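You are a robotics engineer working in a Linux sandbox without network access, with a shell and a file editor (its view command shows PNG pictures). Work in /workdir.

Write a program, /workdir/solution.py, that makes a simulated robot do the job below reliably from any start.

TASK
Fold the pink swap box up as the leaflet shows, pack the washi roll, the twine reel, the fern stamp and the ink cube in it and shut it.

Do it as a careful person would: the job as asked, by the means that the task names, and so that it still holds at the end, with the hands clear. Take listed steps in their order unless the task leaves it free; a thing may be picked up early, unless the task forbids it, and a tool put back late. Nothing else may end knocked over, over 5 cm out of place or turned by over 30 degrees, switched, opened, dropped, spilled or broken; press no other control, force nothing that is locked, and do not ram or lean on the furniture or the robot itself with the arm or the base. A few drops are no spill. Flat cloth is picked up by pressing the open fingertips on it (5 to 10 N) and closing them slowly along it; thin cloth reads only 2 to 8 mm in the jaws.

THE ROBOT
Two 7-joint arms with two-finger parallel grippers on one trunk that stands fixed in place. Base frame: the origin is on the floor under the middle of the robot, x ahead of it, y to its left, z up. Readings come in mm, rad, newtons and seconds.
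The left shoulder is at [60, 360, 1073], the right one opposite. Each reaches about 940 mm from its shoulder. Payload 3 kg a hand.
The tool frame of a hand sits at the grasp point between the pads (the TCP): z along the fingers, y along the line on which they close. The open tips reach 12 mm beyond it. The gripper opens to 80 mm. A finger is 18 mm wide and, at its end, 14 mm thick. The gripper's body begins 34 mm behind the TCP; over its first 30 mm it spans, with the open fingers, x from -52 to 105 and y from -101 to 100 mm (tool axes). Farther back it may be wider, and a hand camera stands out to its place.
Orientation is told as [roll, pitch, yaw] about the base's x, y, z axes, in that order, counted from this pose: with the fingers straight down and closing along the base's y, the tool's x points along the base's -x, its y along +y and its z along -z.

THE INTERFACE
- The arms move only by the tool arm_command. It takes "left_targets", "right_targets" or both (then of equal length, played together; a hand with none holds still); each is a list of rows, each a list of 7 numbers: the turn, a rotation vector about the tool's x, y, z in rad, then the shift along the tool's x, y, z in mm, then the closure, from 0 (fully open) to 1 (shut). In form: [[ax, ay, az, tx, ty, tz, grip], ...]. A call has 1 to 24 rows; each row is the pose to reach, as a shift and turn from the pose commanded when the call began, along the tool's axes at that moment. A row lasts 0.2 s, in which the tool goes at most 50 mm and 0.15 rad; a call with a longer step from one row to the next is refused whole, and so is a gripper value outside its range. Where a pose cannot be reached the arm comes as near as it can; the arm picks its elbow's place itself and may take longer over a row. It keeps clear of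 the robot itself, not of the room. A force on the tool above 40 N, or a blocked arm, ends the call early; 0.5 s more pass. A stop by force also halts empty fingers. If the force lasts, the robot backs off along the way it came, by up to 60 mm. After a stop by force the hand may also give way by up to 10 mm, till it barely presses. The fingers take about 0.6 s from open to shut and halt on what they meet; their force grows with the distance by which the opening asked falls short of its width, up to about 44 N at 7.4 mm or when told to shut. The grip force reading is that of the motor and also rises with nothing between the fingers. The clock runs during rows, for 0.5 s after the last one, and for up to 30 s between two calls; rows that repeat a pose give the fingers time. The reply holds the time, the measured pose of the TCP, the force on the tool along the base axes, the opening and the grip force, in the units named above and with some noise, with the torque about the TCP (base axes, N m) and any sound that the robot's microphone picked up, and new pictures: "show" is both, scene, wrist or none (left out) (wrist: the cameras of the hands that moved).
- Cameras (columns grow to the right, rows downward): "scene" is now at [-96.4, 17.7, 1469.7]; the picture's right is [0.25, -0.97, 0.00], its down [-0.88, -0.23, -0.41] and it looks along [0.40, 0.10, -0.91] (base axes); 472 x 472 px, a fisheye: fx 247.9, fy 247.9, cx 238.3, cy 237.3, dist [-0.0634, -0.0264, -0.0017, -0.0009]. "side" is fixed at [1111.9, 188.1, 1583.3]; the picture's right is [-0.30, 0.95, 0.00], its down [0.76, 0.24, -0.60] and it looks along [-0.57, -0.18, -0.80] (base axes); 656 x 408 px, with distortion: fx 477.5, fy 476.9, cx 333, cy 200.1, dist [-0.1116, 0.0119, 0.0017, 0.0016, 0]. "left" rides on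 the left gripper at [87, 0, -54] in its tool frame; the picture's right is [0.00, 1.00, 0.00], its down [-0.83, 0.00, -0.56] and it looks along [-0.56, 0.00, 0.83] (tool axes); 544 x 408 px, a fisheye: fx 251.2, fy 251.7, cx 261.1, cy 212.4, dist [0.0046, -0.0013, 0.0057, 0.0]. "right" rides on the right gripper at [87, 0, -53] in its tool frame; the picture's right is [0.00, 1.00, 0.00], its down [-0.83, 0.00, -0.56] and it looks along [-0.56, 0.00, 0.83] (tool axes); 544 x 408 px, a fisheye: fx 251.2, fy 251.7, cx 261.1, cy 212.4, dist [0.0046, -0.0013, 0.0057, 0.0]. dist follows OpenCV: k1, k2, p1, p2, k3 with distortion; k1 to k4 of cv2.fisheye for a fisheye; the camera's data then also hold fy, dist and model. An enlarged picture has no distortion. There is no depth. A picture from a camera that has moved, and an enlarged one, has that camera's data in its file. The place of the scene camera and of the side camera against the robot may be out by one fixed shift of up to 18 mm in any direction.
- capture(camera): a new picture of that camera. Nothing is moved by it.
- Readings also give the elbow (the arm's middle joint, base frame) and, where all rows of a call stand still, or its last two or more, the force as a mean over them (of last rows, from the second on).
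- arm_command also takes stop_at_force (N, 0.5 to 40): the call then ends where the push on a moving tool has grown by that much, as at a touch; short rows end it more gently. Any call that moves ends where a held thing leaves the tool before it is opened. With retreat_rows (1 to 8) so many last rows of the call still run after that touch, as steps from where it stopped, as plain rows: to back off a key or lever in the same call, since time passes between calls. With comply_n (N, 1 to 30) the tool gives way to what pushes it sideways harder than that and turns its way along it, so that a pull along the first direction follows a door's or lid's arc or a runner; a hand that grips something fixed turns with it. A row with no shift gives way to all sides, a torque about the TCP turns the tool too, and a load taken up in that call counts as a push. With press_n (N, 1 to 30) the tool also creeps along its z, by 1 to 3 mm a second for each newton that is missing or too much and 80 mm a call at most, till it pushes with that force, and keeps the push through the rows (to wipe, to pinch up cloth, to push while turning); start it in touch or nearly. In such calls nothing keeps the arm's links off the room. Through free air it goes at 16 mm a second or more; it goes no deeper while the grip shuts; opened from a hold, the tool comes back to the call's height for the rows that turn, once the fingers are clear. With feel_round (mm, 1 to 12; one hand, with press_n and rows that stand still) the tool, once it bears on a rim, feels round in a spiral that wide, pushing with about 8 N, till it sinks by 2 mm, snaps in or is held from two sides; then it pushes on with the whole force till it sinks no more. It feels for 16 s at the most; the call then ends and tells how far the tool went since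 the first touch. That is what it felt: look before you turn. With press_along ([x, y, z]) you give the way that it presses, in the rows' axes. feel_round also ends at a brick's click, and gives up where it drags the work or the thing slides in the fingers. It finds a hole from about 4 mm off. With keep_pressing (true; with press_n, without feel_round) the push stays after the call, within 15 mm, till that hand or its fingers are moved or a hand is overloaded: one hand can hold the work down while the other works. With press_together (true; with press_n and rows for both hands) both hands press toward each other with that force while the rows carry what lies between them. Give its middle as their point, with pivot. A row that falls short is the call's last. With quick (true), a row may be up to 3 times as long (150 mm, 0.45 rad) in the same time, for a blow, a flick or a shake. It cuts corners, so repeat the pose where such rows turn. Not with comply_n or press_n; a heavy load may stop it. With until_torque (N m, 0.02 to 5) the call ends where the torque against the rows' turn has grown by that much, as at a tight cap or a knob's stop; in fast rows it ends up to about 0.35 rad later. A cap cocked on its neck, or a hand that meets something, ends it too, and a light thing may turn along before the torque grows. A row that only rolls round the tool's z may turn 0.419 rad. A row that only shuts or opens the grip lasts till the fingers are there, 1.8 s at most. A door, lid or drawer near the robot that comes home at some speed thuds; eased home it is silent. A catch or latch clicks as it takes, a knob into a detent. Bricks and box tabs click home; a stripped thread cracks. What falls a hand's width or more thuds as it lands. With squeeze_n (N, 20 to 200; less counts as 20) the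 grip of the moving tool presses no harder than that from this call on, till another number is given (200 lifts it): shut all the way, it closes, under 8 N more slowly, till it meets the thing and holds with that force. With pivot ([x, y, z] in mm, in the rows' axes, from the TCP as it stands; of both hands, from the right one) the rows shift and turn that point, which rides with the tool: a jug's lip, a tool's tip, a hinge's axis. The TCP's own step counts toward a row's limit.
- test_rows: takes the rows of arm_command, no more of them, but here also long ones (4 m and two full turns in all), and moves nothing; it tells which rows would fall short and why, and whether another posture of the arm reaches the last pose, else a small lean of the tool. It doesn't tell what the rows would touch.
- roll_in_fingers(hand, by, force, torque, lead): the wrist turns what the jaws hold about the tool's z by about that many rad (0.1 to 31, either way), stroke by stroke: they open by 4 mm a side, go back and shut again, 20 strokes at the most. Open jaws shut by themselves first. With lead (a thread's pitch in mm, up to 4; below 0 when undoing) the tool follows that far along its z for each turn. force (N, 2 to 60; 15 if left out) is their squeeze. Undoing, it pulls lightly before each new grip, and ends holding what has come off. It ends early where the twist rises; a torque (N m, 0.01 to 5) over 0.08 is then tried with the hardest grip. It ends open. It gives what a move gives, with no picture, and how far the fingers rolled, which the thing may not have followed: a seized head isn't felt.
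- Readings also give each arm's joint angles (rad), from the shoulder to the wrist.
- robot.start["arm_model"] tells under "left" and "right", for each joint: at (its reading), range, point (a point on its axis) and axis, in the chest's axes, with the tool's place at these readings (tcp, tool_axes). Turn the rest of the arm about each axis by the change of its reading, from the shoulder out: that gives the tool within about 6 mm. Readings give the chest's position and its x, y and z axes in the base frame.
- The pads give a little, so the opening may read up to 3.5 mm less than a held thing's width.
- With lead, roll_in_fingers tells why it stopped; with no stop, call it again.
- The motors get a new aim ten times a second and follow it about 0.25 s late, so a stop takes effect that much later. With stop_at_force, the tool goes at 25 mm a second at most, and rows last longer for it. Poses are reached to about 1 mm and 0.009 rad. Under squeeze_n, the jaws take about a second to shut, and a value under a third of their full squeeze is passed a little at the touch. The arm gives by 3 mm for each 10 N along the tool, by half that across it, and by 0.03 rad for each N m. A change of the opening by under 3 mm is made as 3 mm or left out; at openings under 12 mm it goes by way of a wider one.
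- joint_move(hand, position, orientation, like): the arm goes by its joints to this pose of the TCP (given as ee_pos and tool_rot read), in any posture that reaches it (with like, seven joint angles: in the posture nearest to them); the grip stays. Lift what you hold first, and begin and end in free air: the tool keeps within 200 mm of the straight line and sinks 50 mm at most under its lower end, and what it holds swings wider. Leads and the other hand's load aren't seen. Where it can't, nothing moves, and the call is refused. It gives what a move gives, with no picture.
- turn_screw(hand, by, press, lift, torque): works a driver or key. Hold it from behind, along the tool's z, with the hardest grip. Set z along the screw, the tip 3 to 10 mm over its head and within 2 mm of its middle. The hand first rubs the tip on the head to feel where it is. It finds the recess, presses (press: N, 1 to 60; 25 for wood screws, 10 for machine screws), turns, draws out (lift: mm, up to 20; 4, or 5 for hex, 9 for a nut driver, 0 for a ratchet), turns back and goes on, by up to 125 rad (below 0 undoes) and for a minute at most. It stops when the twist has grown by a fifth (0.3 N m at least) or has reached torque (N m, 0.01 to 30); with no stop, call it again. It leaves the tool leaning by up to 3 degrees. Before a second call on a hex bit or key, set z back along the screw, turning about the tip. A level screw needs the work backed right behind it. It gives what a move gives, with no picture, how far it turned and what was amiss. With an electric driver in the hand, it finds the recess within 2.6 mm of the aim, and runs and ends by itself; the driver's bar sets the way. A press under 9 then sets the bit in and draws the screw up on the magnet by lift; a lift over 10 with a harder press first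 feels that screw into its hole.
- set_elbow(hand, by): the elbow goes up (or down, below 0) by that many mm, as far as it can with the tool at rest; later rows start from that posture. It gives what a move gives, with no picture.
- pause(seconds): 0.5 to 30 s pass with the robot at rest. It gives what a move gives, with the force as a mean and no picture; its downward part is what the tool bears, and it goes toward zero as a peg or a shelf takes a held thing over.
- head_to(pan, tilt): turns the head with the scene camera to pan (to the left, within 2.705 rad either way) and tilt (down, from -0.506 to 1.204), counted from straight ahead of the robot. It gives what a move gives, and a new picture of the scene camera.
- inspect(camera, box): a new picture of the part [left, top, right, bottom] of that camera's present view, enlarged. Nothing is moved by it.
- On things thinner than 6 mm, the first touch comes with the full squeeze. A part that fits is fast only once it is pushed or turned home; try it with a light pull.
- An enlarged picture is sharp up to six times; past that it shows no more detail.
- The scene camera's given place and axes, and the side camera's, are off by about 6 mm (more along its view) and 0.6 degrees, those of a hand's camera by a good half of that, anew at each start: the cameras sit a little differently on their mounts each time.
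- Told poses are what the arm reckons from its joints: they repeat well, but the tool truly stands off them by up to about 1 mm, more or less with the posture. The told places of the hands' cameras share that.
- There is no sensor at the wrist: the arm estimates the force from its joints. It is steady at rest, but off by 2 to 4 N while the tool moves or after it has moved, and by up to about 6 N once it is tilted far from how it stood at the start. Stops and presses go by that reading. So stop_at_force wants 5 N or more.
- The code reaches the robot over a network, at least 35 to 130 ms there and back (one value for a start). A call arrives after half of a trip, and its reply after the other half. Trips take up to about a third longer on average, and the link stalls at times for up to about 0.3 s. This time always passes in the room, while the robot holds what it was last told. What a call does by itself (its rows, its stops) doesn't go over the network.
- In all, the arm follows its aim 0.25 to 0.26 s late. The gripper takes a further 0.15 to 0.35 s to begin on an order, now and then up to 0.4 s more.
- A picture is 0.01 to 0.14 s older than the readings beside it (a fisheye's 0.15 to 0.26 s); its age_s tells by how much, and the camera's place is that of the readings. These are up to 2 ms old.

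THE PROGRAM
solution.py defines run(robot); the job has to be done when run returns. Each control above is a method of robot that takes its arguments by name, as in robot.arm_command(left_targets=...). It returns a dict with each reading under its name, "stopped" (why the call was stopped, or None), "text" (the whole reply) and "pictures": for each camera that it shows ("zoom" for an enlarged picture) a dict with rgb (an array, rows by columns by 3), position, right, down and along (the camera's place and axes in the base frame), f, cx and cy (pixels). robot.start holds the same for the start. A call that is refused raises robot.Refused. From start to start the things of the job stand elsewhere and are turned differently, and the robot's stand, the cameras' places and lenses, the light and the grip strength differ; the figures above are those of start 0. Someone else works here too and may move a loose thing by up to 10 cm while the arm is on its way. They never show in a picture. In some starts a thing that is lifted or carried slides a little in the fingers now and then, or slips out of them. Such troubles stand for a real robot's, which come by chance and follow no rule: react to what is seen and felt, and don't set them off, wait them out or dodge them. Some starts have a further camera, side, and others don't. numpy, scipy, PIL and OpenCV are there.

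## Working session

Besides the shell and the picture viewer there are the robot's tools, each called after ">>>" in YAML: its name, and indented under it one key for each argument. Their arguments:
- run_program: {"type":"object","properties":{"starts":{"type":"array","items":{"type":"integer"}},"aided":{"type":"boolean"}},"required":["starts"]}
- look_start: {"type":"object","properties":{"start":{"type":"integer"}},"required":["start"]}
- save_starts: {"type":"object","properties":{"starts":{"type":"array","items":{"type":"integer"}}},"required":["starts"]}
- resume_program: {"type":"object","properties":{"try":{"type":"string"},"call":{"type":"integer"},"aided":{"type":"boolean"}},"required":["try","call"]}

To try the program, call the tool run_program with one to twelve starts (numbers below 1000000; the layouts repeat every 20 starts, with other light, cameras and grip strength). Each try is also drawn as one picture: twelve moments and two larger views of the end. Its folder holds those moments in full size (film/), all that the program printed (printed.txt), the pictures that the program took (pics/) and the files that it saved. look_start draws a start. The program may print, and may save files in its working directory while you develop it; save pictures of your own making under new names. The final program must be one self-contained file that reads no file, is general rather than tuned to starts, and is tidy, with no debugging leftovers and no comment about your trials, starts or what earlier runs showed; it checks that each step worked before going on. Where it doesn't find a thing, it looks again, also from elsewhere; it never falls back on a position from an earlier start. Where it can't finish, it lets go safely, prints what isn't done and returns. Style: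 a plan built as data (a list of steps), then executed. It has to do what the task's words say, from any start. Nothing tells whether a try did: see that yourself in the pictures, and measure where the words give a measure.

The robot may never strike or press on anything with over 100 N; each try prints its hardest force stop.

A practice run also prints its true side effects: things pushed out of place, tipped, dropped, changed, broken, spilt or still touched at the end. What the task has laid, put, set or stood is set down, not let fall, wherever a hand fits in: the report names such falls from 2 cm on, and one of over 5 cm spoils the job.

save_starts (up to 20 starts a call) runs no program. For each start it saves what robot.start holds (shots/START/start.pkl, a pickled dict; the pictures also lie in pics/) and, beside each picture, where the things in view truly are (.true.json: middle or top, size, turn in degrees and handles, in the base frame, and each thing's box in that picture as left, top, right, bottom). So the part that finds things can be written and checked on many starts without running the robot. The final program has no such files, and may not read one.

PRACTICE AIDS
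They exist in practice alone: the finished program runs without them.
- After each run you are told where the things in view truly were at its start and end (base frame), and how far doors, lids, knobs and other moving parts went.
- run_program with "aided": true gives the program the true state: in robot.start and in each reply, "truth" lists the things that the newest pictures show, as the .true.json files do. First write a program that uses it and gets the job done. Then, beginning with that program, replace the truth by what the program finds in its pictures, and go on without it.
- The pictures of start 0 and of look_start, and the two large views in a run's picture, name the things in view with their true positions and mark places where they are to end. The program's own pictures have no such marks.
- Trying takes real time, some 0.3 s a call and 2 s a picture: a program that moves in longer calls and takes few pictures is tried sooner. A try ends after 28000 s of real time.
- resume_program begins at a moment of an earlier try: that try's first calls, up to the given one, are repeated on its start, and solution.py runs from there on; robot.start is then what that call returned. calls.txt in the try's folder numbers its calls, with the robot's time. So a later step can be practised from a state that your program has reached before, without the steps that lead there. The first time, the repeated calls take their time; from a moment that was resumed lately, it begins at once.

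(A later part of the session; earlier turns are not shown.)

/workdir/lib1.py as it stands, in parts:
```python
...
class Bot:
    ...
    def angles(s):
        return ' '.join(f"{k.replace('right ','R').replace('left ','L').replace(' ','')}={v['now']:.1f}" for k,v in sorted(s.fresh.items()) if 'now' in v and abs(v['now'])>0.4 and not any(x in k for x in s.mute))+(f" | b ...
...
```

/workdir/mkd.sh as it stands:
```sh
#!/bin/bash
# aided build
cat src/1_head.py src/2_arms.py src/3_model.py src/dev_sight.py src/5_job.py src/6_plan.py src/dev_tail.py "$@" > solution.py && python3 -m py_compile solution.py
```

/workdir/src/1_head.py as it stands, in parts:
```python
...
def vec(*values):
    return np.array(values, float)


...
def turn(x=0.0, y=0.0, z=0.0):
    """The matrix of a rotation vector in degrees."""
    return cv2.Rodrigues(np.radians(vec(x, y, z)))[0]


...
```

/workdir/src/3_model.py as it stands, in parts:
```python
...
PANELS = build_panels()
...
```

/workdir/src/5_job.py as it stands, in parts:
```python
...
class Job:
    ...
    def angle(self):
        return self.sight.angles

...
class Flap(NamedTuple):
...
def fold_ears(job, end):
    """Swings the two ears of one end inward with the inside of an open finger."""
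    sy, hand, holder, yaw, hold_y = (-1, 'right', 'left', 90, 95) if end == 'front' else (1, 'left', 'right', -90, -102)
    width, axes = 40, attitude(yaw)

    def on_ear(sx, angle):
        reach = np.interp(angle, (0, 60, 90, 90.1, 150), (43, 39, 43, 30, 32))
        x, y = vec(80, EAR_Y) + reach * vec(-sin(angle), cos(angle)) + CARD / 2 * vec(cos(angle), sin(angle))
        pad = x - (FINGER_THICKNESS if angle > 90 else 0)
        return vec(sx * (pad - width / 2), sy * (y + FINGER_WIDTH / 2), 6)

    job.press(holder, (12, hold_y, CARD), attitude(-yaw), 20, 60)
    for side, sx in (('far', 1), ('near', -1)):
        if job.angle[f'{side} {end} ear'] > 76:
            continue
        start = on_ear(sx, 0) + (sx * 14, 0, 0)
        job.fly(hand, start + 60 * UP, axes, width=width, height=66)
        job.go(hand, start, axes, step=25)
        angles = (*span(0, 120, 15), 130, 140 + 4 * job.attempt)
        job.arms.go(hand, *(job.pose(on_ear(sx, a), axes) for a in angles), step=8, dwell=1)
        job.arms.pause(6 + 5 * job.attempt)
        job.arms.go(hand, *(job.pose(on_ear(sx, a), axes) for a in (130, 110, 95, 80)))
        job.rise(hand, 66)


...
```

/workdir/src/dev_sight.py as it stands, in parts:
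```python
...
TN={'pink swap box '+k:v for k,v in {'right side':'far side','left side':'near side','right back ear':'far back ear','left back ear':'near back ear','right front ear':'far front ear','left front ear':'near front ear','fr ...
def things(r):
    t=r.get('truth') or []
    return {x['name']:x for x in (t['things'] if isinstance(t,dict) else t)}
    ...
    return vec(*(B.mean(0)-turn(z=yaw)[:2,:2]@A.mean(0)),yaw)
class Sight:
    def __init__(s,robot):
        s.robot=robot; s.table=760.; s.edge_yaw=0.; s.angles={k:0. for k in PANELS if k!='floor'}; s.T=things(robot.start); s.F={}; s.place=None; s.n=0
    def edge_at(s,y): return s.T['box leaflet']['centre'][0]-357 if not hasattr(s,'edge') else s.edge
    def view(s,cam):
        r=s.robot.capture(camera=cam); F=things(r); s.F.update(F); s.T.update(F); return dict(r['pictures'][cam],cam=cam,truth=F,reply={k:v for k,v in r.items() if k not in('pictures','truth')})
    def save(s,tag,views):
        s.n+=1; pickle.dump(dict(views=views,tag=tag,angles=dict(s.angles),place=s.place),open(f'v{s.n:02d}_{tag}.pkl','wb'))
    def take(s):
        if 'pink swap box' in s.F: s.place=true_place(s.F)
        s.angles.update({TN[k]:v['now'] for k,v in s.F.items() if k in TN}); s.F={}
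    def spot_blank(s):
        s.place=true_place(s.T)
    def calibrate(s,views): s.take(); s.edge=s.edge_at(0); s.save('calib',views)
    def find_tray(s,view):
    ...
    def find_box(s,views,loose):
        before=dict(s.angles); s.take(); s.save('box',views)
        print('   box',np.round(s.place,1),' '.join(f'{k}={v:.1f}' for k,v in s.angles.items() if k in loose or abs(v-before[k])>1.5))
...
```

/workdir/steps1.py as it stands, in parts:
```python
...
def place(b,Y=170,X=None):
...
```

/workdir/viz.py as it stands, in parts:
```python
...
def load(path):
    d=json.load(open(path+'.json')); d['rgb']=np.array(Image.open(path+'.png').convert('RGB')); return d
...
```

View /workdir/my/a.png

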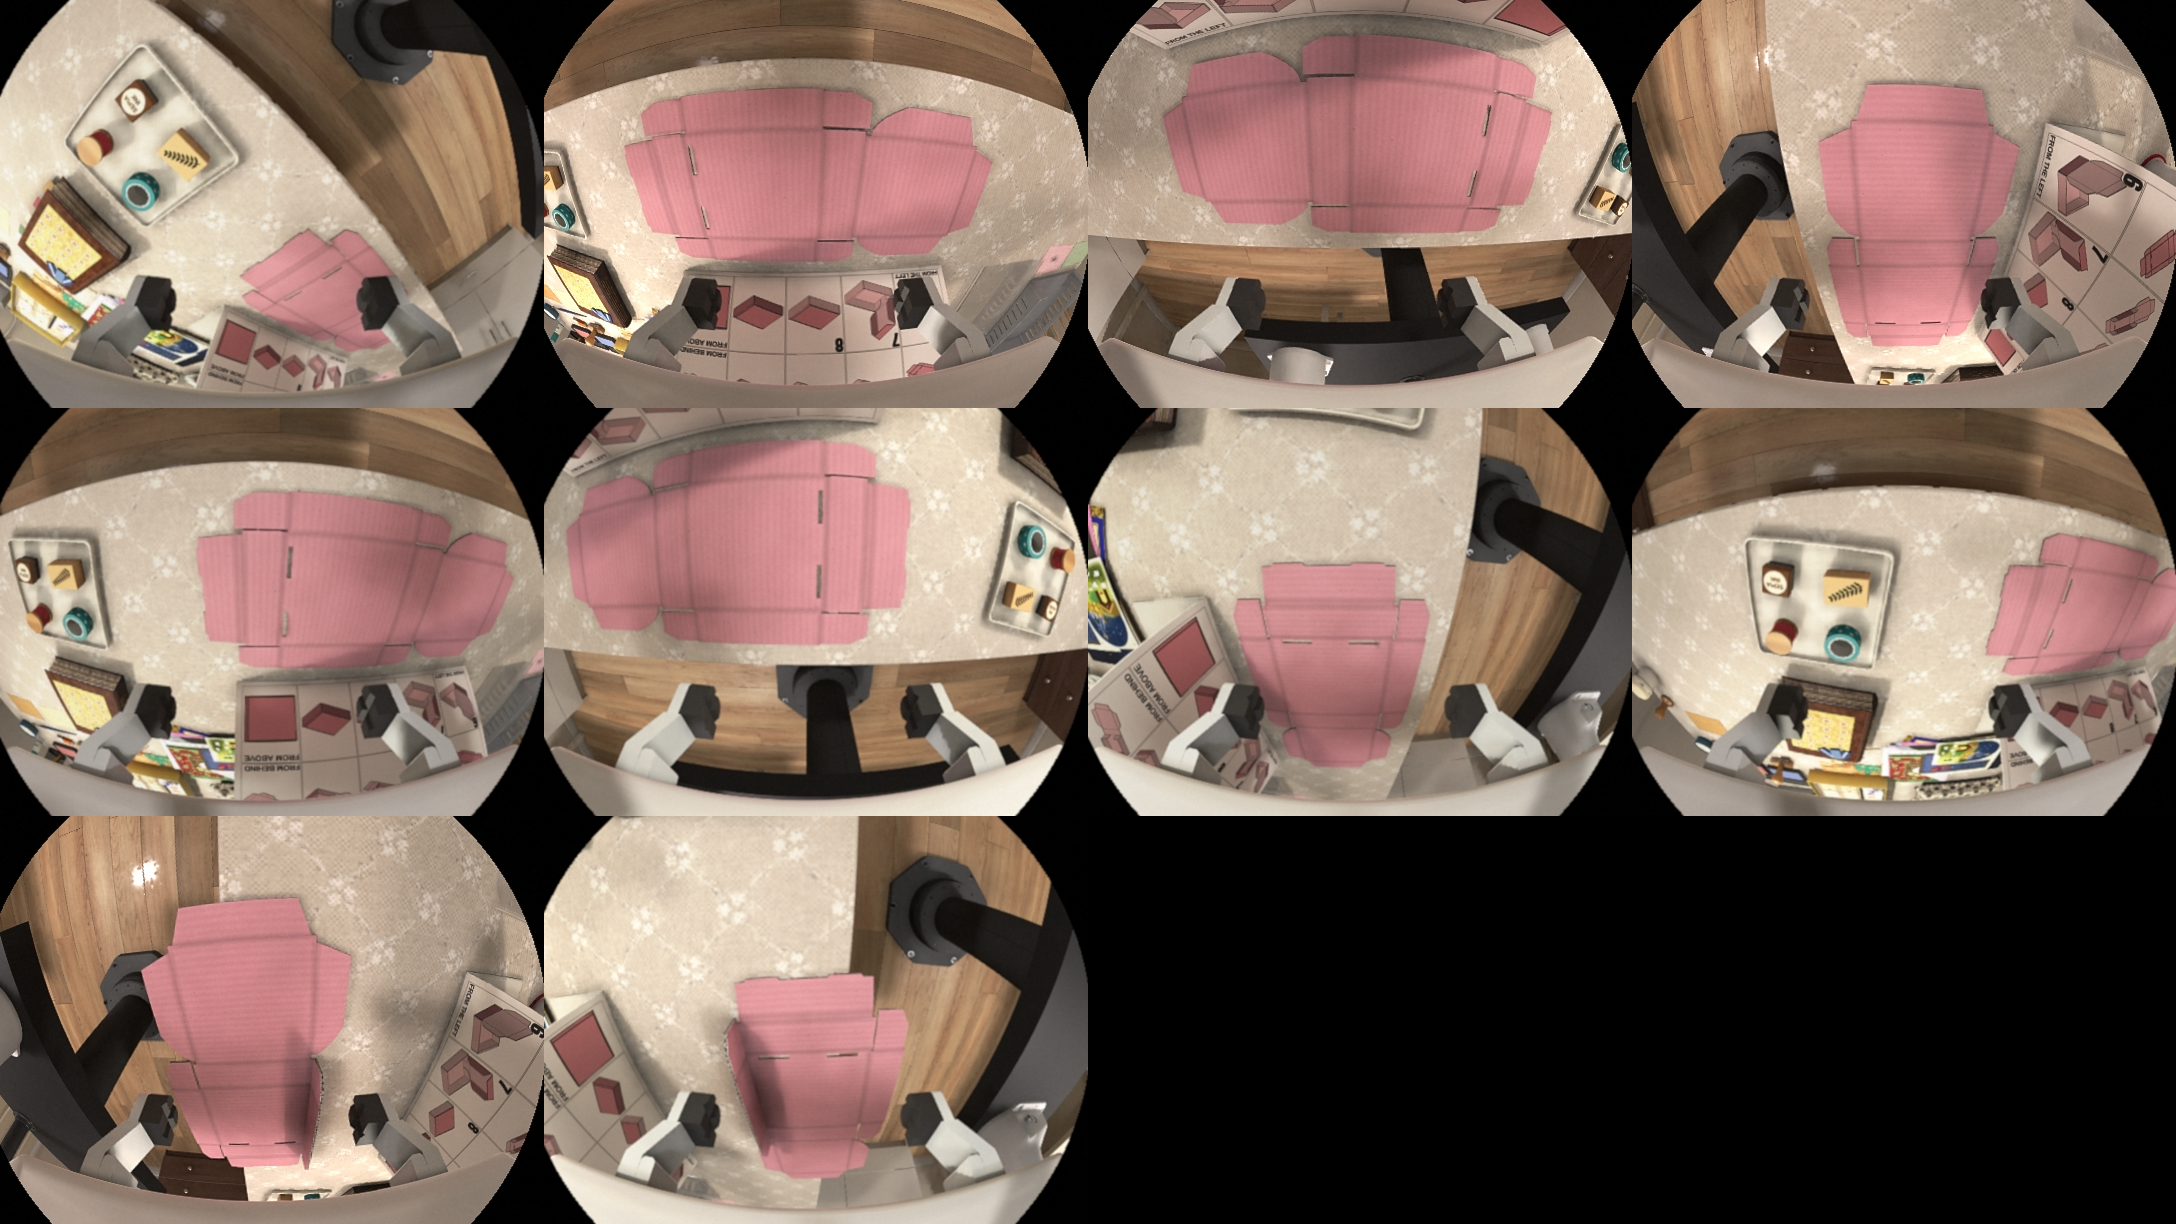

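```bash
cd /workdir; grep -n "truth" lib1.py steps*.py | head; sed -n '/def frame/,/def [a-z]*(/p;/def say/,/def [a-z]*(/p;/def zoom/,/def [a-z]*(/p;/^def project/,/^def [a-z]*(/p' lib1.py; python3 - <<'E'
import pickle,glob,numpy as np
for f in sorted(glob.glob('runs/051_start0/v0[1356]*.pkl')):
    d=pickle.load(open(f,'rb'))
    for v in d['views']: print(f[-12:],v['cam'],[k.replace('pink swap box','') for k in v['truth']][3:])
print(v['truth']['pink swap box lid'], v['truth']['pink swap box'],v['truth']['fern stamp'])
E
```

```text
lib1.py:38:        t=r.get('truth')
def project(pic,P):
    P=np.atleast_2d(np.array(P,float))-np.array(pic['position'])
    x,y,z=P@np.array(pic['right']),P@np.array(pic['down']),P@np.array(pic['along'])
    f=pic['f']; fy=pic.get('fy',f); m=pic.get('model')
    if m=='fisheye':
        r=np.hypot(x,y)+1e-9; th=np.arctan2(r,z); k=pic['dist']
        d=th*(1+k[0]*th**2+k[1]*th**4+k[2]*th**6+k[3]*th**8)
        u,v=x/r*d,y/r*d
    else:
        u,v=x/z,y/z
        if m is not None:
            k1,k2,p1,p2,k3=pic['dist']; r2=u*u+v*v; g=1+k1*r2+k2*r2**2+k3*r2**3
            u,v=u*g+2*p1*u*v+p2*(r2+2*u*u),v*g+p1*(r2+2*v*v)+2*p2*u*v
    return np.stack([f*u+pic['cx'],fy*v+pic['cy']],1)
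LOG=[]
class SystemExit_(Exception): pass
class Bot:
    def __init__(s,robot):
        s.r=robot; s.last=robot.start; s.cmd={}; s.grip={}; s.pics=dict(robot.start.get('pictures') or {}); s.T={}; s.n=0; s.mute=()
        s.o=V(0,0,0); s.B=np.eye(3)
        for h in('left','right'):
            s.sync(h); w=s.last[h+'_width']; s.grip[h]=1-w/80 if 1<w<79 else float(w<=1)
        s.note(s.last)
    def note(s,r):
        if 'left_joint angles' in r: LOG.append(dict(t=r['t'],L=list(r['left_joint angles']),R=list(r['right_joint angles']),short='out of reach' in r.get('text',''),lp=list(r['left_ee_pos']),rp=list(r['right_ee_pos']),lr=list(r['left_tool_rot']),rr=list(r['right_tool_rot'])))
        t=r.get('truth')
        if t:
            s.fresh={}
            for x in (t['things'] if isinstance(t,dict) else t): s.fresh[x['name'].replace('pink swap box','box').replace('box ','')]=x
            s.T.update(s.fresh)
        s.pics.update(r.get('pictures') or {})
    def frame(s):
    def frame(s):
        t=s.T['box']; s.o=V(*t['centre'][:2],760); yaw=t['yaw']
        t=s.T['box']; s.o=V(*t['centre'][:2],760); yaw=t['yaw']
        s.B=rot('z',yaw)
        s.B=rot('z',yaw)
    def sync(s,h): s.cmd[h]=(np.array(s.last[h+'_ee_pos'],float),rpy(*s.last[h+'_tool_rot']))
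    def sync(s,h): s.cmd[h]=(np.array(s.last[h+'_ee_pos'],float),rpy(*s.last[h+'_tool_rot']))
    def W(s,p,R,pt=(0,0,12)):
        Rw=s.B@R; return s.o+s.B@V(*p)-Rw@V(*pt),Rw
    def tip(s,h,pt=(0,0,12)):
        return s.B.T@(V(*s.last[h+'_ee_pos'])+rpy(*s.last[h+'_tool_rot'])@V(*pt)-s.o)
    def F(s,h): return s.B.T@V(*s.last[h+'_contact_force'])
    def run(s,paths,step=40,astep=0.13,hold=0,quiet=False,**kw):
        """paths: hand -> list of (p,R[,g]) in world; all of equal length"""
        rows={h:[] for h in paths}; cur={h:(*s.cmd[h],s.grip[h]) for h in paths}
        for k in range(len(next(iter(paths.values())))):
            n=1;seg={}
            for h in paths:
                w=paths[h][k]; p0,Ra,g0=cur[h]; g=w[2] if len(w)>2 and w[2] is not None else g0
                rv=Rot.from_matrix(Ra.T@w[1]).as_rotvec(); seg[h]=(p0,Ra,g0,w[0]-p0,rv,g); cur[h]=(w[0],w[1],g)
                n=max(n,int(np.ceil(max(np.linalg.norm(w[0]-p0)/step,np.linalg.norm(rv)/astep)-1e-6)))
            for h,(p0,Ra,g0,dp,rv,g) in seg.items():
                rows[h]+=[(p0+dp*i/n,Ra@Rot.from_rotvec(rv*i/n).as_matrix(),g0+(g-g0)*i/n) for i in range(1,n+1)]
        for h in rows: rows[h]+=[rows[h][-1]]*hold
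        N=len(next(iter(rows.values())))
        for i in range(0,N,24):
            a={}
            for h in rows:
                pc,Rc=s.cmd[h]
                a[h+'_targets']=[[float(x) for x in (*Rot.from_matrix(Rc.T@Q).as_rotvec(),*(Rc.T@(q-pc)),min(1,max(0,g)))] for q,Q,g in rows[h][i:i+24]]
            s.last=s.r.arm_command(**a,**kw); s.note(s.last)
            for h in rows: s.cmd[h]=rows[h][i:i+24][-1][:2]; s.grip[h]=rows[h][i:i+24][-1][2]
            ex=[l for l in s.last['text'].split('\n') if not l.startswith(('t:','left_','right_','chest','head','left joints','right joints'))]
            ex=[l for l in ex if not l.startswith('stopped')]
            ex=[l for l in ex if not l.startswith('stops so far')]
            if ex: print('   >>',ex)
            if any('out of reach' in l for l in ex) or (s.last['stopped'] and 'passed its limit' in s.last['stopped']): s.say('ABORT '+str(s.last['stopped'])[:100]); s.zoom('side',half=260); raise SystemExit_()
            if s.last['stopped'] or 'press_n' in kw or 'comply_n' in kw:
                for h in rows: s.sync(h)
                if s.last['stopped']: (None if 'stop_at_force' in kw and 'as much as' in s.last['stopped'] else print('   STOP',s.last['stopped'][:150])); break
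        for h in rows:
            e=np.linalg.norm(V(*s.last[h+'_ee_pos'])-s.cmd[h][0])
            if e>4 and not quiet: print('   OFF',h,round(e,1))
        return s.last
    def go(s,h,p,R,g=None,pt=(0,0,12),**kw): return s.run({h:[(*s.W(p,R,pt),g)]},**kw)
    def path(s,h,L,pt=(0,0,12),**kw): return s.run({h:[(*s.W(w[0],w[1],pt),w[2] if len(w)>2 else None) for w in L]},**kw)
    def zoom(s,cam,p=(0,0,20),half=130,name=None):
    def zoom(s,cam,p=(0,0,20),half=130,name=None):
        if cam in('left','right'):
        if cam in('left','right'):
            s.note(s.r.capture(camera=cam))
            s.note(s.r.capture(camera=cam))
        pic=s.pics[cam]; P=s.o+s.B@V(*p)
        pic=s.pics[cam]; P=s.o+s.B@V(*p)
        u,v=project(pic,P)[0]; half=half*pic['f']/np.linalg.norm(P-pic['position'])
        u,v=project(pic,P)[0]; half=half*pic['f']/np.linalg.norm(P-pic['position'])
        h,w=pic['rgb'].shape[:2]; half=min(half,h/2-1)
        h,w=pic['rgb'].shape[:2]; half=min(half,h/2-1)
        u=min(max(u,half),w-half); v=min(max(v,half),h-half)
        u=min(max(u,half),w-half); v=min(max(v,half),h-half)
        r=s.r.inspect(camera=cam,box=[int(u-half),int(v-half),int(u+half),int(v+half)]); s.note(r)
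        r=s.r.inspect(camera=cam,box=[int(u-half),int(v-half),int(u+half),int(v+half)]); s.note(r)
        return r['pictures']['zoom']
        return r['pictures']['zoom']
    def angles(s):
    def angles(s):
        return ' '.join(f"{k.replace('right ','R').replace('left ','L').replace(' ','')}={v['now']:.1f}" for k,v in sorted(s.fresh.items()) if 'now' in v and abs(v['now'])>0.4 and not any(x in k for x in s.mute))+(f" | box {s.fresh['box']['centre']} {s.fresh['box']['yaw']} tilt {s.fresh['box']['tilt']}" if 'box' in s.fresh else '')
    def say(s,tag,*hs):
    def say(s,tag,*hs):
        print(f"{s.last['t']:.1f}",tag,*[f"{h[0]} tip{s.tip(h)} F{s.F(h)} w{s.last[h+'_width']}" for h in hs or('left','right')],s.angles())
        print(f"{s.last['t']:.1f}",tag,*[f"{h[0]} tip{s.tip(h)} F{s.F(h)} w{s.last[h+'_width']}" for h in hs or('left','right')],s.angles())
    def along(s,h,d): return [float(x) for x in s.cmd[h][1].T@s.B@V(*d)]
    def along(s,h,d): return [float(x) for x in s.cmd[h][1].T@s.B@V(*d)]
    def hold(s,h,n=20):
        s.run({h:[s.cmd[h]]},hold=8,press_n=n,keep_pressing=True,press_along=s.along(h,(0,0,-1)))
    def frame(s,look=None):
    def frame(s,look=None):
        if look: s.note(s.r.capture(camera=look))
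        if look: s.note(s.r.capture(camera=look))
        M={'back wall':(0,79),'front wall':(0,-79),'left side':(-74,0.5),'right side':(74,0.5)}
        M={'back wall':(0,79),'front wall':(0,-79),'left side':(-74,0.5),'right side':(74,0.5)}
        F=s.fresh if 'box' in s.fresh else s.T
        F=s.fresh if 'box' in s.fresh else s.T
        A=[(0,0)];Bp=[F['box']['centre'][:2]]
        A=[(0,0)];Bp=[F['box']['centre'][:2]]
        for k,v in M.items():
        for k,v in M.items():
            if k in F: A.append(v);Bp.append(F[k]['pivot'][:2])
            if k in F: A.append(v);Bp.append(F[k]['pivot'][:2])
        A=V(*A);Bp=V(*Bp); a=A-A.mean(0); c=Bp-Bp.mean(0)
        A=V(*A);Bp=V(*Bp); a=A-A.mean(0); c=Bp-Bp.mean(0)
        y0=F['box']['yaw']*D
        y0=F['box']['yaw']*D
        yaw=np.arctan2((a[:,0]*c[:,1]-a[:,1]*c[:,0]).sum(),(a*c).sum()) if len(A)>1 else y0
        yaw=np.arctan2((a[:,0]*c[:,1]-a[:,1]*c[:,0]).sum(),(a*c).sum()) if len(A)>1 else y0
        yaw=np.clip(yaw,y0-.5*D,y0+.5*D)
        yaw=np.clip(yaw,y0-.5*D,y0+.5*D)
        s.yaw=yaw/D; s.B=rot('z',s.yaw); s.o=V(*(Bp.mean(0)-s.B[:2,:2]@A.mean(0)),760)
        s.yaw=yaw/D; s.B=rot('z',s.yaw); s.o=V(*(Bp.mean(0)-s.B[:2,:2]@A.mean(0)),760)
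    def press(s,h,p,R,n=20,g=None,pt=(0,0,12),keep=True):
    def press(s,h,p,R,n=20,g=None,pt=(0,0,12),keep=True):
        p=V(*p); s.go(h,p+V(0,0,6),R,g=g,pt=pt)
        s.go(h,p-V(0,0,5),R,pt=pt,step=2,stop_at_force=6)
        s.run({h:[s.cmd[h]]},hold=6,press_n=n,keep_pressing=keep,press_along=s.along(h,(0,0,-1)))
    def up(s,h,z,g=None,**k):
        p,R=s.cmd[h]; s.run({h:[(p+V(0,0,z),R,g)]},hold=1,quiet=True,**k); s.sync(h)
    def grip_to(s,h,w,hold=0,**k): s.run({h:[(*s.cmd[h],1-w/80)]},hold=hold,**k)
    def drag(s,h,goal,yaw,at=(0,20)):
        s.go(h,(*at,80),down(0),g=0)
        s.press(h,(*at,3),down(0),8,keep=False)
        p,R=s.cmd[h]; Q=rot('z',yaw-s.yaw); q=V(*goal,760)+Q@(p-s.o)
        s.run({h:[(q,Q@R)]},step=12,astep=0.04,hold=2,press_n=8)
        s.up(h,20,step=10)
    def posture(s,h):
        q=s.last[h+'_joint angles']
        if abs(q[2])<0.7: return
        m=1 if h=='right' else -1; p=s.last[h+'_ee_pos']; az=m*np.arctan2(p[1]+m*360,p[0]-60)
        s.last=s.r.joint_move(hand=h,position=list(p),orientation=list(s.last[h+'_tool_rot']),like=[az,0,0,q[3],0,q[5],q[6]]); s.note(s.last); s.sync(h)
        print('posture',h,np.round(q,2).tolist(),np.round(s.last[h+'_joint angles'],2).tolist(),s.last['t'])
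01_calib.pkl right ['twine reel', 'fern stamp', 'ink cube', 'cream goods tray', ' back wall', 'box leaflet', ' right side', ' right back ear', ' left side', ' left back ear', ' inner wall', ' front wall', ' left front ear']
01_calib.pkl left ['twine reel', 'fern stamp', 'ink cube', ' left back ear', ' left side', ' back wall', ' left lid wing', ' lid', 'cream goods tray', ' right back ear', ' right side', ' left front ear', ' front wall']
01_calib.pkl left ['twine reel', 'fern stamp', 'ink cube', ' back wall', ' right back ear', ' left back ear', 'box leaflet', ' lid', ' right side', ' left side', ' right lid wing', ' left lid wing', 'cream goods tray']
01_calib.pkl left ['twine reel', 'fern stamp', 'ink cube', ' lid', ' lid flap', ' left lid wing', ' right lid wing', ' back wall', ' left back ear', 'cream goods tray', ' right back ear', ' inner wall', ' left front ear']
01_calib.pkl right ['twine reel', 'fern stamp', 'ink cube', ' lid', ' lid flap', ' left lid wing', ' left front ear', ' front wall', ' wall top', ' inner wall', ' right lid wing', ' back wall', ' left side']
01_calib.pkl right ['twine reel', 'fern stamp', 'ink cube', ' lid', ' lid flap', ' left lid wing', ' left front ear', ' front wall', ' left side', ' right lid wing', ' wall top', ' inner wall', ' back wall']
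01_calib.pkl right ['twine reel', 'fern stamp', 'ink cube', ' inner wall', ' lid', ' lid flap', ' wall top', ' left lid wing', ' front wall', ' left front ear', ' right lid wing', ' back wall', ' right front ear']
/v03_box.pkl left ['twine reel', 'fern stamp', 'ink cube', ' right lid wing', ' lid', ' inner wall', ' lid flap', ' right front ear', ' wall top', ' front wall', ' right back ear', ' back wall', ' left lid wing']
/v03_box.pkl right ['twine reel', 'fern stamp', 'ink cube', ' right lid wing', ' lid', ' inner wall', ' lid flap', ' right front ear', ' wall top', ' front wall', ' right back ear', ' back wall', ' left lid wing']
/v05_box.pkl left ['twine reel', 'fern stamp', 'ink cube', ' inner wall', ' lid', ' lid flap', ' wall top', ' right lid wing', ' right front ear', ' front wall', ' left lid wing', ' left front ear', ' right back ear']
/v05_box.pkl right ['twine reel', 'fern stamp', 'ink cube', ' inner wall', ' lid', ' lid flap', ' wall top', ' right lid wing', ' right front ear', ' front wall', ' left lid wing', ' left front ear', ' right back ear']
/v06_box.pkl left ['twine reel', 'fern stamp', 'ink cube', ' inner wall', ' lid', ' lid flap', ' wall top', ' right lid wing', ' front wall', ' right front ear', ' left lid wing', ' left front ear', ' right back ear']
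/v06_box.pkl right ['twine reel', 'fern stamp', 'ink cube', ' inner wall', ' lid', ' lid flap', ' wall top', ' right lid wing', ' front wall', ' right front ear', ' left lid wing', ' left front ear', ' right back ear']
{'name': 'pink swap box lid', 'centre': [502.0, 366.0, 761.0], 'moves': 'turns', 'axis': [0.99, 0.13, 0.0], 'pivot': [511.0, 293.0, 761.0], 'now': 0.0, 'shut_open': [90.0, 0.0]} {'name': 'pink swap box', 'centre': [528.0, 172.0, 762.0], 'size': [148.0, 158.0, 3.0], 'yaw': 8.0, 'tilt': 0, 'foot_top_z': [760.0, 763.0]} {'name': 'fern stamp', 'centre': [601.0, -209.0, 775.0], 'size': [48.0, 34.0, 22.0], 'yaw': -96.0, 'tilt': 0, 'foot_top_z': [764.0, 786.0]}
```

```bash
cd /workdir; python3 - <<'E'
p='src/dev_sight.py'; s=open(p).read()
s=s.replace("""        before=dict(s.angles); s.take(); s.save('box',views)""","""        before=dict(s.angles); IN={v:k for k,v in TN.items()}
        for k in loose:
            if IN[k] not in s.F:
                P=vec(*s.place[:2],760)+turn(z=s.place[2])@vec(*np.mean(PANELS[k].outline,0)*(.8 if 'ear' in k else 1),10); v=views[int(P[1]<s.place[1]+60)]
                u,w=dproject(v,P)[0]; u=min(max(u,45),499); w=min(max(w,45),363)
                s.F.update(things(s.robot.inspect(camera=v['cam'],box=[int(u-44),int(w-44),int(u+44),int(w+44)])))
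        for k in loose:
            if IN[k] not in s.F: print('   unseen',k)
        views[0]['truth'].update(s.F)
        s.take(); s.save('box',views)""")
s=s.replace("class Sight:","""def dproject(pic,P):
    P=np.atleast_2d(np.array(P,float))-np.array(pic['position'])
    x,y,z=P@np.array(pic['right']),P@np.array(pic['down']),P@np.array(pic['along'])
    r=np.hypot(x,y)+1e-9; th=np.arctan2(r,z)
    return np.stack([pic['f']*x/r*th+pic['cx'],pic['f']*y/r*th+pic['cy']],1)
class Sight:""")
s=s.replace("def spot_blank(s):\n","def spot_blank(s):\n        pickle.dump(s.robot.start,open('start.pkl','wb'))\n")
open(p,'w').write(s)
E
./mkd.sh
```

```text
(no output)
```

>>> run_program:
  starts: [0]
  aided: true

```text
start 0: the program ran to its end; ended at 242 s after 114 calls; force stops 0; side effects: none; picture: runs/052_start0/film.png
truly, at the start (base frame, mm): pink swap box middle [646.0, 144.0, 761.0], turned -1.0 degrees; washi roll middle [679.0, -223.0, 774.0], turned -100.0 degrees; pink swap box inside top [646.0, 146.0, 763.0], turned -1.0 degrees; twine reel middle [665.0, -301.0, 779.0], turned -100.0 degrees; fern stamp middle [601.0, -209.0, 775.0], turned -96.0 degrees; ink cube middle [587.0, -287.0, 774.0], turned -105.0 degrees; pink swap box back wall middle [647.0, 245.0, 761.0], turned to -0.0 degrees (shut 90.0, open 0.0); box leaflet middle [855.0, 217.0, 883.0], turned -89.0 degrees; pink swap box right side middle [742.0, 143.0, 761.0], turned to 0.0 degrees (shut 90.0, open 0.0); pink swap box left side middle [551.0, 145.0, 761.0], turned to 0.0 degrees (shut 90.0, open 0.0); pink swap box right back ear middle [743.0, 243.0, 761.0], turned to 0.0 degrees (shut 90.0, open 0.0); pink swap box left back ear middle [552.0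, 245.0, 761.0], turned to 0.0 degrees (shut 90.0, open 0.0); pink swap box front wall middle [645.0, 43.0, 761.0], turned to -0.0 degrees (shut 90.0, open 0.0); pink swap box lid middle [648.0, 340.0, 761.0], turned to 0.0 degrees (shut 90.0, open 0.0); pink swap box wall top middle [645.0, 19.0, 761.0], turned to 0.0 degrees (shut 90.0, open 0.0); pink swap box right lid wing middle [734.0, 342.0, 761.0], turned to 0.0 degrees (shut 90.0, open 0.0)
truly, at the end (base frame, mm): pink swap box middle [524.0, 175.0, 762.0], turned 10.0 degrees; washi roll middle [679.0, -223.0, 774.0], turned -100.0 degrees; pink swap box inside top [524.0, 177.0, 763.0], turned 10.0 degrees; twine reel middle [665.0, -301.0, 779.0], turned -100.0 degrees; fern stamp middle [601.0, -209.0, 775.0], turned -96.0 degrees; ink cube middle [587.0, -287.0, 774.0], turned -105.0 degrees; pink swap box inner wall middle [550.0, 28.0, 762.0], turned to -0.0 degrees (shut 90.0, open 0.0); pink swap box lid middle [489.0, 369.0, 761.0], turned to 0.0 degrees (shut 90.0, open 0.0); pink swap box lid flap middle [473.0, 458.0, 761.0], turned to 0.0 degrees (shut 90.0, open 0.0); pink swap box wall top middle [546.0, 52.0, 762.0], turned to -0.0 degrees (shut 90.0, open 0.0); pink swap box right lid wing middle [573.0, 387.0, 762.0], turned to 0.0 degrees (shut 90.0, open 0.0); pink swap box front wall middle [542.0, 76.0, 762.0], turned to 0.1 degrees (shut 90.0, open 0.0); pink swap box right front ear middle [627.0, 93.0, 783.0], turned to -29.8 degrees (shut 90.0, open 0.0); pink swap box left lid wing middle [404.0, 356.0, 761.0], turned to 0.0 degrees (shut 90.0, open 0.0); pink swap box left front ear middle [448.0, 57.0, 762.0], turned to -0.0 degrees (shut 90.0, open 0.0); pink swap box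 right back ear middle [591.0, 286.0, 783.0], turned to -30.7 degrees (shut 90.0, open 0.0)
truly, parts that move: pink swap box back wall turns from 90 (shut) to 0 (open) degrees: -0 at the start, -1 to -0 on the way, -0 at the end; pink swap box right side turns from 90 (shut) to 0 (open) degrees: 0 at the start, 0 to 153.5 on the way, 91.8 at the end; pink swap box left side turns from 90 (shut) to 0 (open) degrees: 0 at the start, 0 to 0 on the way, 0 at the end; pink swap box right back ear turns from 90 (shut) to 0 (open) degrees: 0 at the start, -55.8 to 0 on the way, -30.7 at the end; pink swap box left back ear turns from 90 (shut) to 0 (open) degrees: 0 at the start, 0 to 0 on the way, 0 at the end; pink swap box front wall turns from 90 (shut) to 0 (open) degrees: -0 at the start, -0 to 5.1 on the way, 0.1 at the end; pink swap box lid turns from 90 (shut) to 0 (open) degrees: 0 at the start, 0 to 0 on the way, 0 at the end; pink swap box wall top turns from 90 (shut) to 0 (open) degrees: 0 at the start, 0 to 0 on the way, -0 at the end
30 bring the blank to the edge of the table
   box [566.7 163.   -1.1] 
   box [537. 169.   0.] 
74 fold the far side up
   unseen far side
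   box [533.  170.9   2.9] far side=0.0
   unseen far side
   box [528.  173.2   6.6] far side=0.0 far front ear=-13.2 far back ear=-13.1
   unseen far side
   box [523.9 175.4  10.3] far side=0.0 far front ear=-29.8 far back ear=-30.7
Not done: fold the far side up; fold the near side up; fold the front ears in; bring the back ears within reach; fold the back ears in; square the sides; bring the front to the edge of the table; raise the front wall; roll the front wall over and lock it; bring the lid within reach; raise the back wall; keep the lid at the edge of the table; fold the far wing in; fold the tuck in; fold the near wing in; move the box onto the table; pack the washi roll; pack the twine reel; pack the fern stamp; pack the ink cube; move the box between the hands; bring the lid over, wings inside; shut the lid, tuck inside
```

```bash
cd /workdir; python3 - <<'E'
p='src/dev_sight.py'; s=open(p).read()
old=s[s.index("        for k in loose:\n            if IN[k] not in s.F:\n"):s.index("        views[0]['truth'].update")]
new="""        for cam,at in(('side',0),('side',170),('scene',0)):
            if all(IN[k] in s.F for k in loose): break
            v=s.robot.start['pictures'][cam]; P=vec(*s.place[:2],770)+turn(z=s.place[2])@vec(0,at,0); h,w0=v['rgb'].shape[:2]
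            u,w=dproject(v,P)[0]; u=min(max(u,65),w0-65); w=min(max(w,65),h-65)
            s.F.update(things(s.robot.inspect(camera=cam,box=[int(u-64),int(w-64),int(u+64),int(w+64)])))
        for k in loose:
            if IN[k] not in s.F: print('   unseen',k); s.angles[k]=NOM.get(k,s.angles[k])
"""
s=s.replace(old,new).replace("class Sight:","NOM={k:86. for k in PANELS if 'side' in k or 'ear' in k}\nclass Sight:")
open(p,'w').write(s)
p='src/5_job.py'; s=open(p).read()
s=s.replace("""        start = on_ear(sx, 0) + (sx * 14, 0, 0)
""","""        start = on_ear(sx, min(job.angle[f'{side} {end} ear'], 0)) + (sx * 14, 0, 0)
""")
open(p,'w').write(s)
E
./mkd.sh
```

```text
(no output)
```

>>> run_program:
  starts: [0]
  aided: true

```text
start 0: the program ran to its end; ended at 843 s after 479 calls; force stops 0; side effects: none; picture: runs/053_start0/film.png
truly, at the start (base frame, mm): pink swap box middle [646.0, 144.0, 761.0], turned -1.0 degrees; washi roll middle [679.0, -223.0, 774.0], turned -100.0 degrees; pink swap box inside top [646.0, 146.0, 763.0], turned -1.0 degrees; twine reel middle [665.0, -301.0, 779.0], turned -100.0 degrees; fern stamp middle [601.0, -209.0, 775.0], turned -96.0 degrees; ink cube middle [587.0, -287.0, 774.0], turned -105.0 degrees; pink swap box back wall middle [647.0, 245.0, 761.0], turned to -0.0 degrees (shut 90.0, open 0.0); box leaflet middle [855.0, 217.0, 883.0], turned -89.0 degrees; pink swap box right side middle [742.0, 143.0, 761.0], turned to 0.0 degrees (shut 90.0, open 0.0); pink swap box left side middle [551.0, 145.0, 761.0], turned to 0.0 degrees (shut 90.0, open 0.0); pink swap box right back ear middle [743.0, 243.0, 761.0], turned to 0.0 degrees (shut 90.0, open 0.0); pink swap box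 left back ear middle [552.0, 245.0, 761.0], turned to 0.0 degrees (shut 90.0, open 0.0); pink swap box front wall middle [645.0, 43.0, 761.0], turned to -0.0 degrees (shut 90.0, open 0.0); pink swap box lid middle [648.0, 340.0, 761.0], turned to 0.0 degrees (shut 90.0, open 0.0); pink swap box wall top middle [645.0, 19.0, 761.0], turned to 0.0 degrees (shut 90.0, open 0.0); pink swap box right lid wing middle [734.0, 342.0, 761.0], turned to 0.0 degrees (shut 90.0, open 0.0)
truly, at the end (base frame, mm): pink swap box middle [583.0, 120.0, 761.0], turned -5.0 degrees; washi roll middle [558.0, 158.0, 773.0], turned -76.0 degrees; pink swap box inside top [583.0, 122.0, 763.0], turned -5.0 degrees; twine reel middle [618.0, 154.0, 778.0], turned 154.0 degrees; fern stamp middle [612.0, 91.0, 774.0], turned 175.0 degrees; ink cube middle [550.0, 99.0, 773.0], turned 174.0 degrees; pink swap box wall top middle [576.0, 44.0, 805.0], turned to 85.1 degrees (shut 90.0, open 0.0); pink swap box front wall middle [576.0, 41.0, 783.0], turned to 89.3 degrees (shut 90.0, open 0.0); pink swap box inner wall middle [576.0, 48.0, 784.0], turned to 93.9 degrees (shut 90.0, open 0.0); pink swap box right front ear middle [623.0, 40.0, 783.0], turned to 89.5 degrees (shut 90.0, open 0.0); pink swap box left front ear middle [529.0, 49.0, 783.0], turned to 89.5 degrees (shut 90.0, open 0.0); pink swap box lid flap middle [577.0, 55.0, 782.0], turned to 101.8 degrees (shut 90.0, open 0.0); pink swap box lid middle [584.0, 125.0, 802.0], turned to 91.6 degrees (shut 90.0, open 0.0); pink swap box back wall middle [591.0, 199.0, 783.0], turned to 90.6 degrees (shut 90.0, open 0.0); pink swap box left back ear middle [541.0, 200.0, 783.0], turned to 90.3 degrees (shut 90.0, open 0.0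); pink swap box right back ear middle [640.0, 191.0, 783.0], turned to 90.0 degrees (shut 90.0, open 0.0)
truly, parts that move: pink swap box back wall turns from 90 (shut) to 0 (open) degrees: -0 at the start, -1 to 90.6 on the way, 90.6 at the end; pink swap box right side turns from 90 (shut) to 0 (open) degrees: 0 at the start, 0 to 140 on the way, 89.3 at the end; pink swap box left side turns from 90 (shut) to 0 (open) degrees: 0 at the start, 0 to 141 on the way, 89.3 at the end; pink swap box right back ear turns from 90 (shut) to 0 (open) degrees: 0 at the start, -11.7 to 152.3 on the way, 90 at the end; pink swap box left back ear turns from 90 (shut) to 0 (open) degrees: 0 at the start, -13.8 to 154.4 on the way, 90.3 at the end; pink swap box front wall turns from 90 (shut) to 0 (open) degrees: -0 at the start, -0 to 91.1 on the way, 89.3 at the end; pink swap box lid turns from 90 (shut) to 0 (open) degrees: 0 at the start, -0.4 to 91.6 on the way, 91.6 at the end; pink swap box wall top turns from 90 (shut) to 0 (open) degrees: 0 at the start, 0 to 97.9 on the way, 85.1 at the end
30 bring the blank to the edge of the table
   box [564. 163.   0.] 
   box [538.  169.7   0. ] 
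74 fold the far side up
   unseen far side
   box [534.  171.9   2.9] far side=86.0
124 fold the near side up
   unseen near side
   box [542.  170.8   5.8] near side=86.0
176 fold the front ears in
   unseen far side
   unseen near side
   box [544.  170.7   5.8] far side=86.0 near side=86.0 far front ear=86.2 near front ear=90.1
224 fold the back ears in
   unseen far back ear
   unseen near back ear
   unseen far side
   unseen near side
   box [545.  172.    5.8] far side=86.0 near side=86.0 far back ear=86.0 near back ear=86.0
273 bring the front to the edge of the table
   box [542.7 169.    4. ] 
292 raise the front wall
   box [545.  169.    4.3] front wall=49.0 wall top=42.0 inner wall=1.5
330 roll the front wall over and lock it
   unseen far side
   unseen near side
   box [545.3 169.    4. ] front wall=89.3 wall top=89.2 inner wall=89.9 far side=86.0 near side=86.0 far front ear=89.5
397 bring the lid within reach
   box [539.3  59.   -0.4] 
417 raise the back wall
   box [540.   59.   -0.7] back wall=6.1 lid=5.7
473 fold the far wing in
   box [540.3  59.   -0.4] back wall=7.4 lid=5.9 far wing=54.1
514 fold the tuck in
   box [538.   59.   -0.7] back wall=7.9 lid=6.0 tuck=102.0
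564 fold the near wing in
   box [542.7  68.3   0.4] back wall=7.9 lid=5.7 tuck=95.8 near wing=55.8
602 move the box onto the table
   box [580.3  59.   -0.4] back wall=8.1 lid=6.1
621 pack the washi roll
   box [581.  60.   0.] 
651 pack the twine reel
   box [581.  60.   0.] 
681 pack the fern stamp
   box [581.3  60.   -0.4] 
711 pack the ink cube
   box [581.3  60.   -0.4] 
739 move the box between the hands
   box [581.  130.3  -0.7] back wall=8.3 lid=6.4
759 bring the lid over, wings inside
   box [584.  127.   -5.1] back wall=90.6 lid=61.2 tuck=98.1 far wing=86.2 near wing=86.6
809 shut the lid, tuck inside
   box [583.3 120.   -5.4] back wall=90.6 lid=91.6 tuck=101.8 far back ear=90.0 near back ear=90.3
The box is folded, packed and shut.
```

View /workdir/runs/053_start0/film.png

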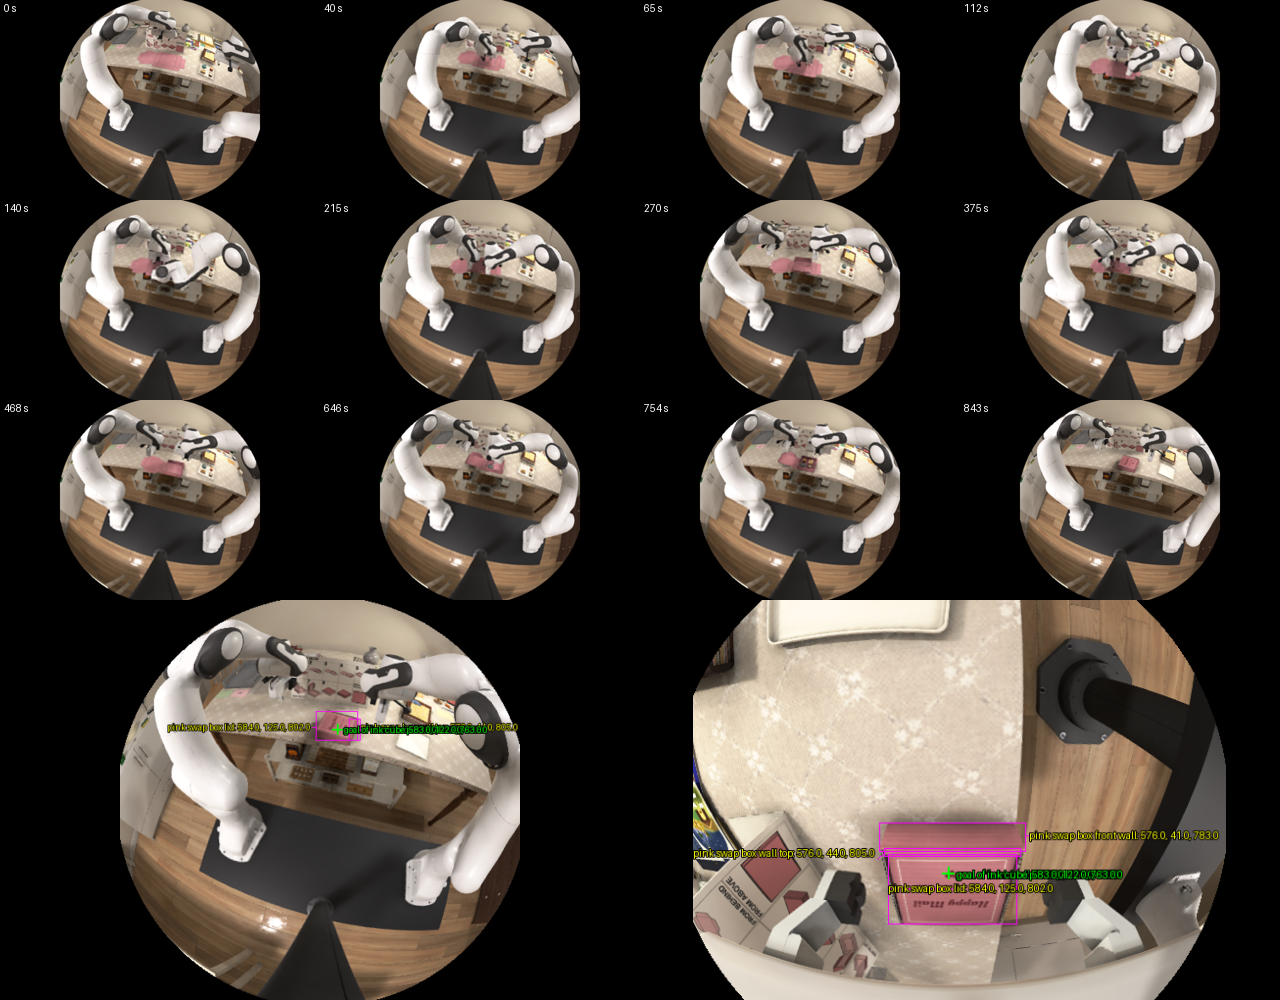

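```bash
cd /workdir; cat > vs.py <<'E'
import pickle,glob,sys,numpy as np
from PIL import Image
run=glob.glob(f'runs/{sys.argv[1]}_*')[0]; ims=[]
for n in sys.argv[2].split(','):
    for v in pickle.load(open(glob.glob(f'{run}/v{int(n):02d}_*')[0],'rb'))['views']: ims.append(v['rgb'][:, 60:480] if len(sys.argv)<4 else v['rgb'])
k=4
while len(ims)%k: ims.append(ims[0]*0)
Image.fromarray(np.vstack([np.hstack(ims[i:i+k]) for i in range(0,len(ims),k)])).save('my/a.png')
E
ls runs/053_start0/*.pkl | xargs -n1 basename | tr '\n' ' '; python3 vs.py 053 6,7,8,10,11,13
```

```text
start.pkl v01_calib.pkl v02_tray.pkl v03_box.pkl v04_box.pkl v05_box.pkl v06_box.pkl v07_box.pkl v08_box.pkl v09_box.pkl v10_box.pkl v11_box.pkl v12_box.pkl v13_box.pkl v14_box.pkl v15_box.pkl v16_box.pkl v17_box.pkl v18_item_washi.pkl v19_box.pkl v20_item_twine.pkl v21_box.pkl v22_item_fern.pkl v23_box.pkl v24_item_ink.pkl v25_box.pkl v26_box.pkl v27_box.pkl v28_box.pkl 
```

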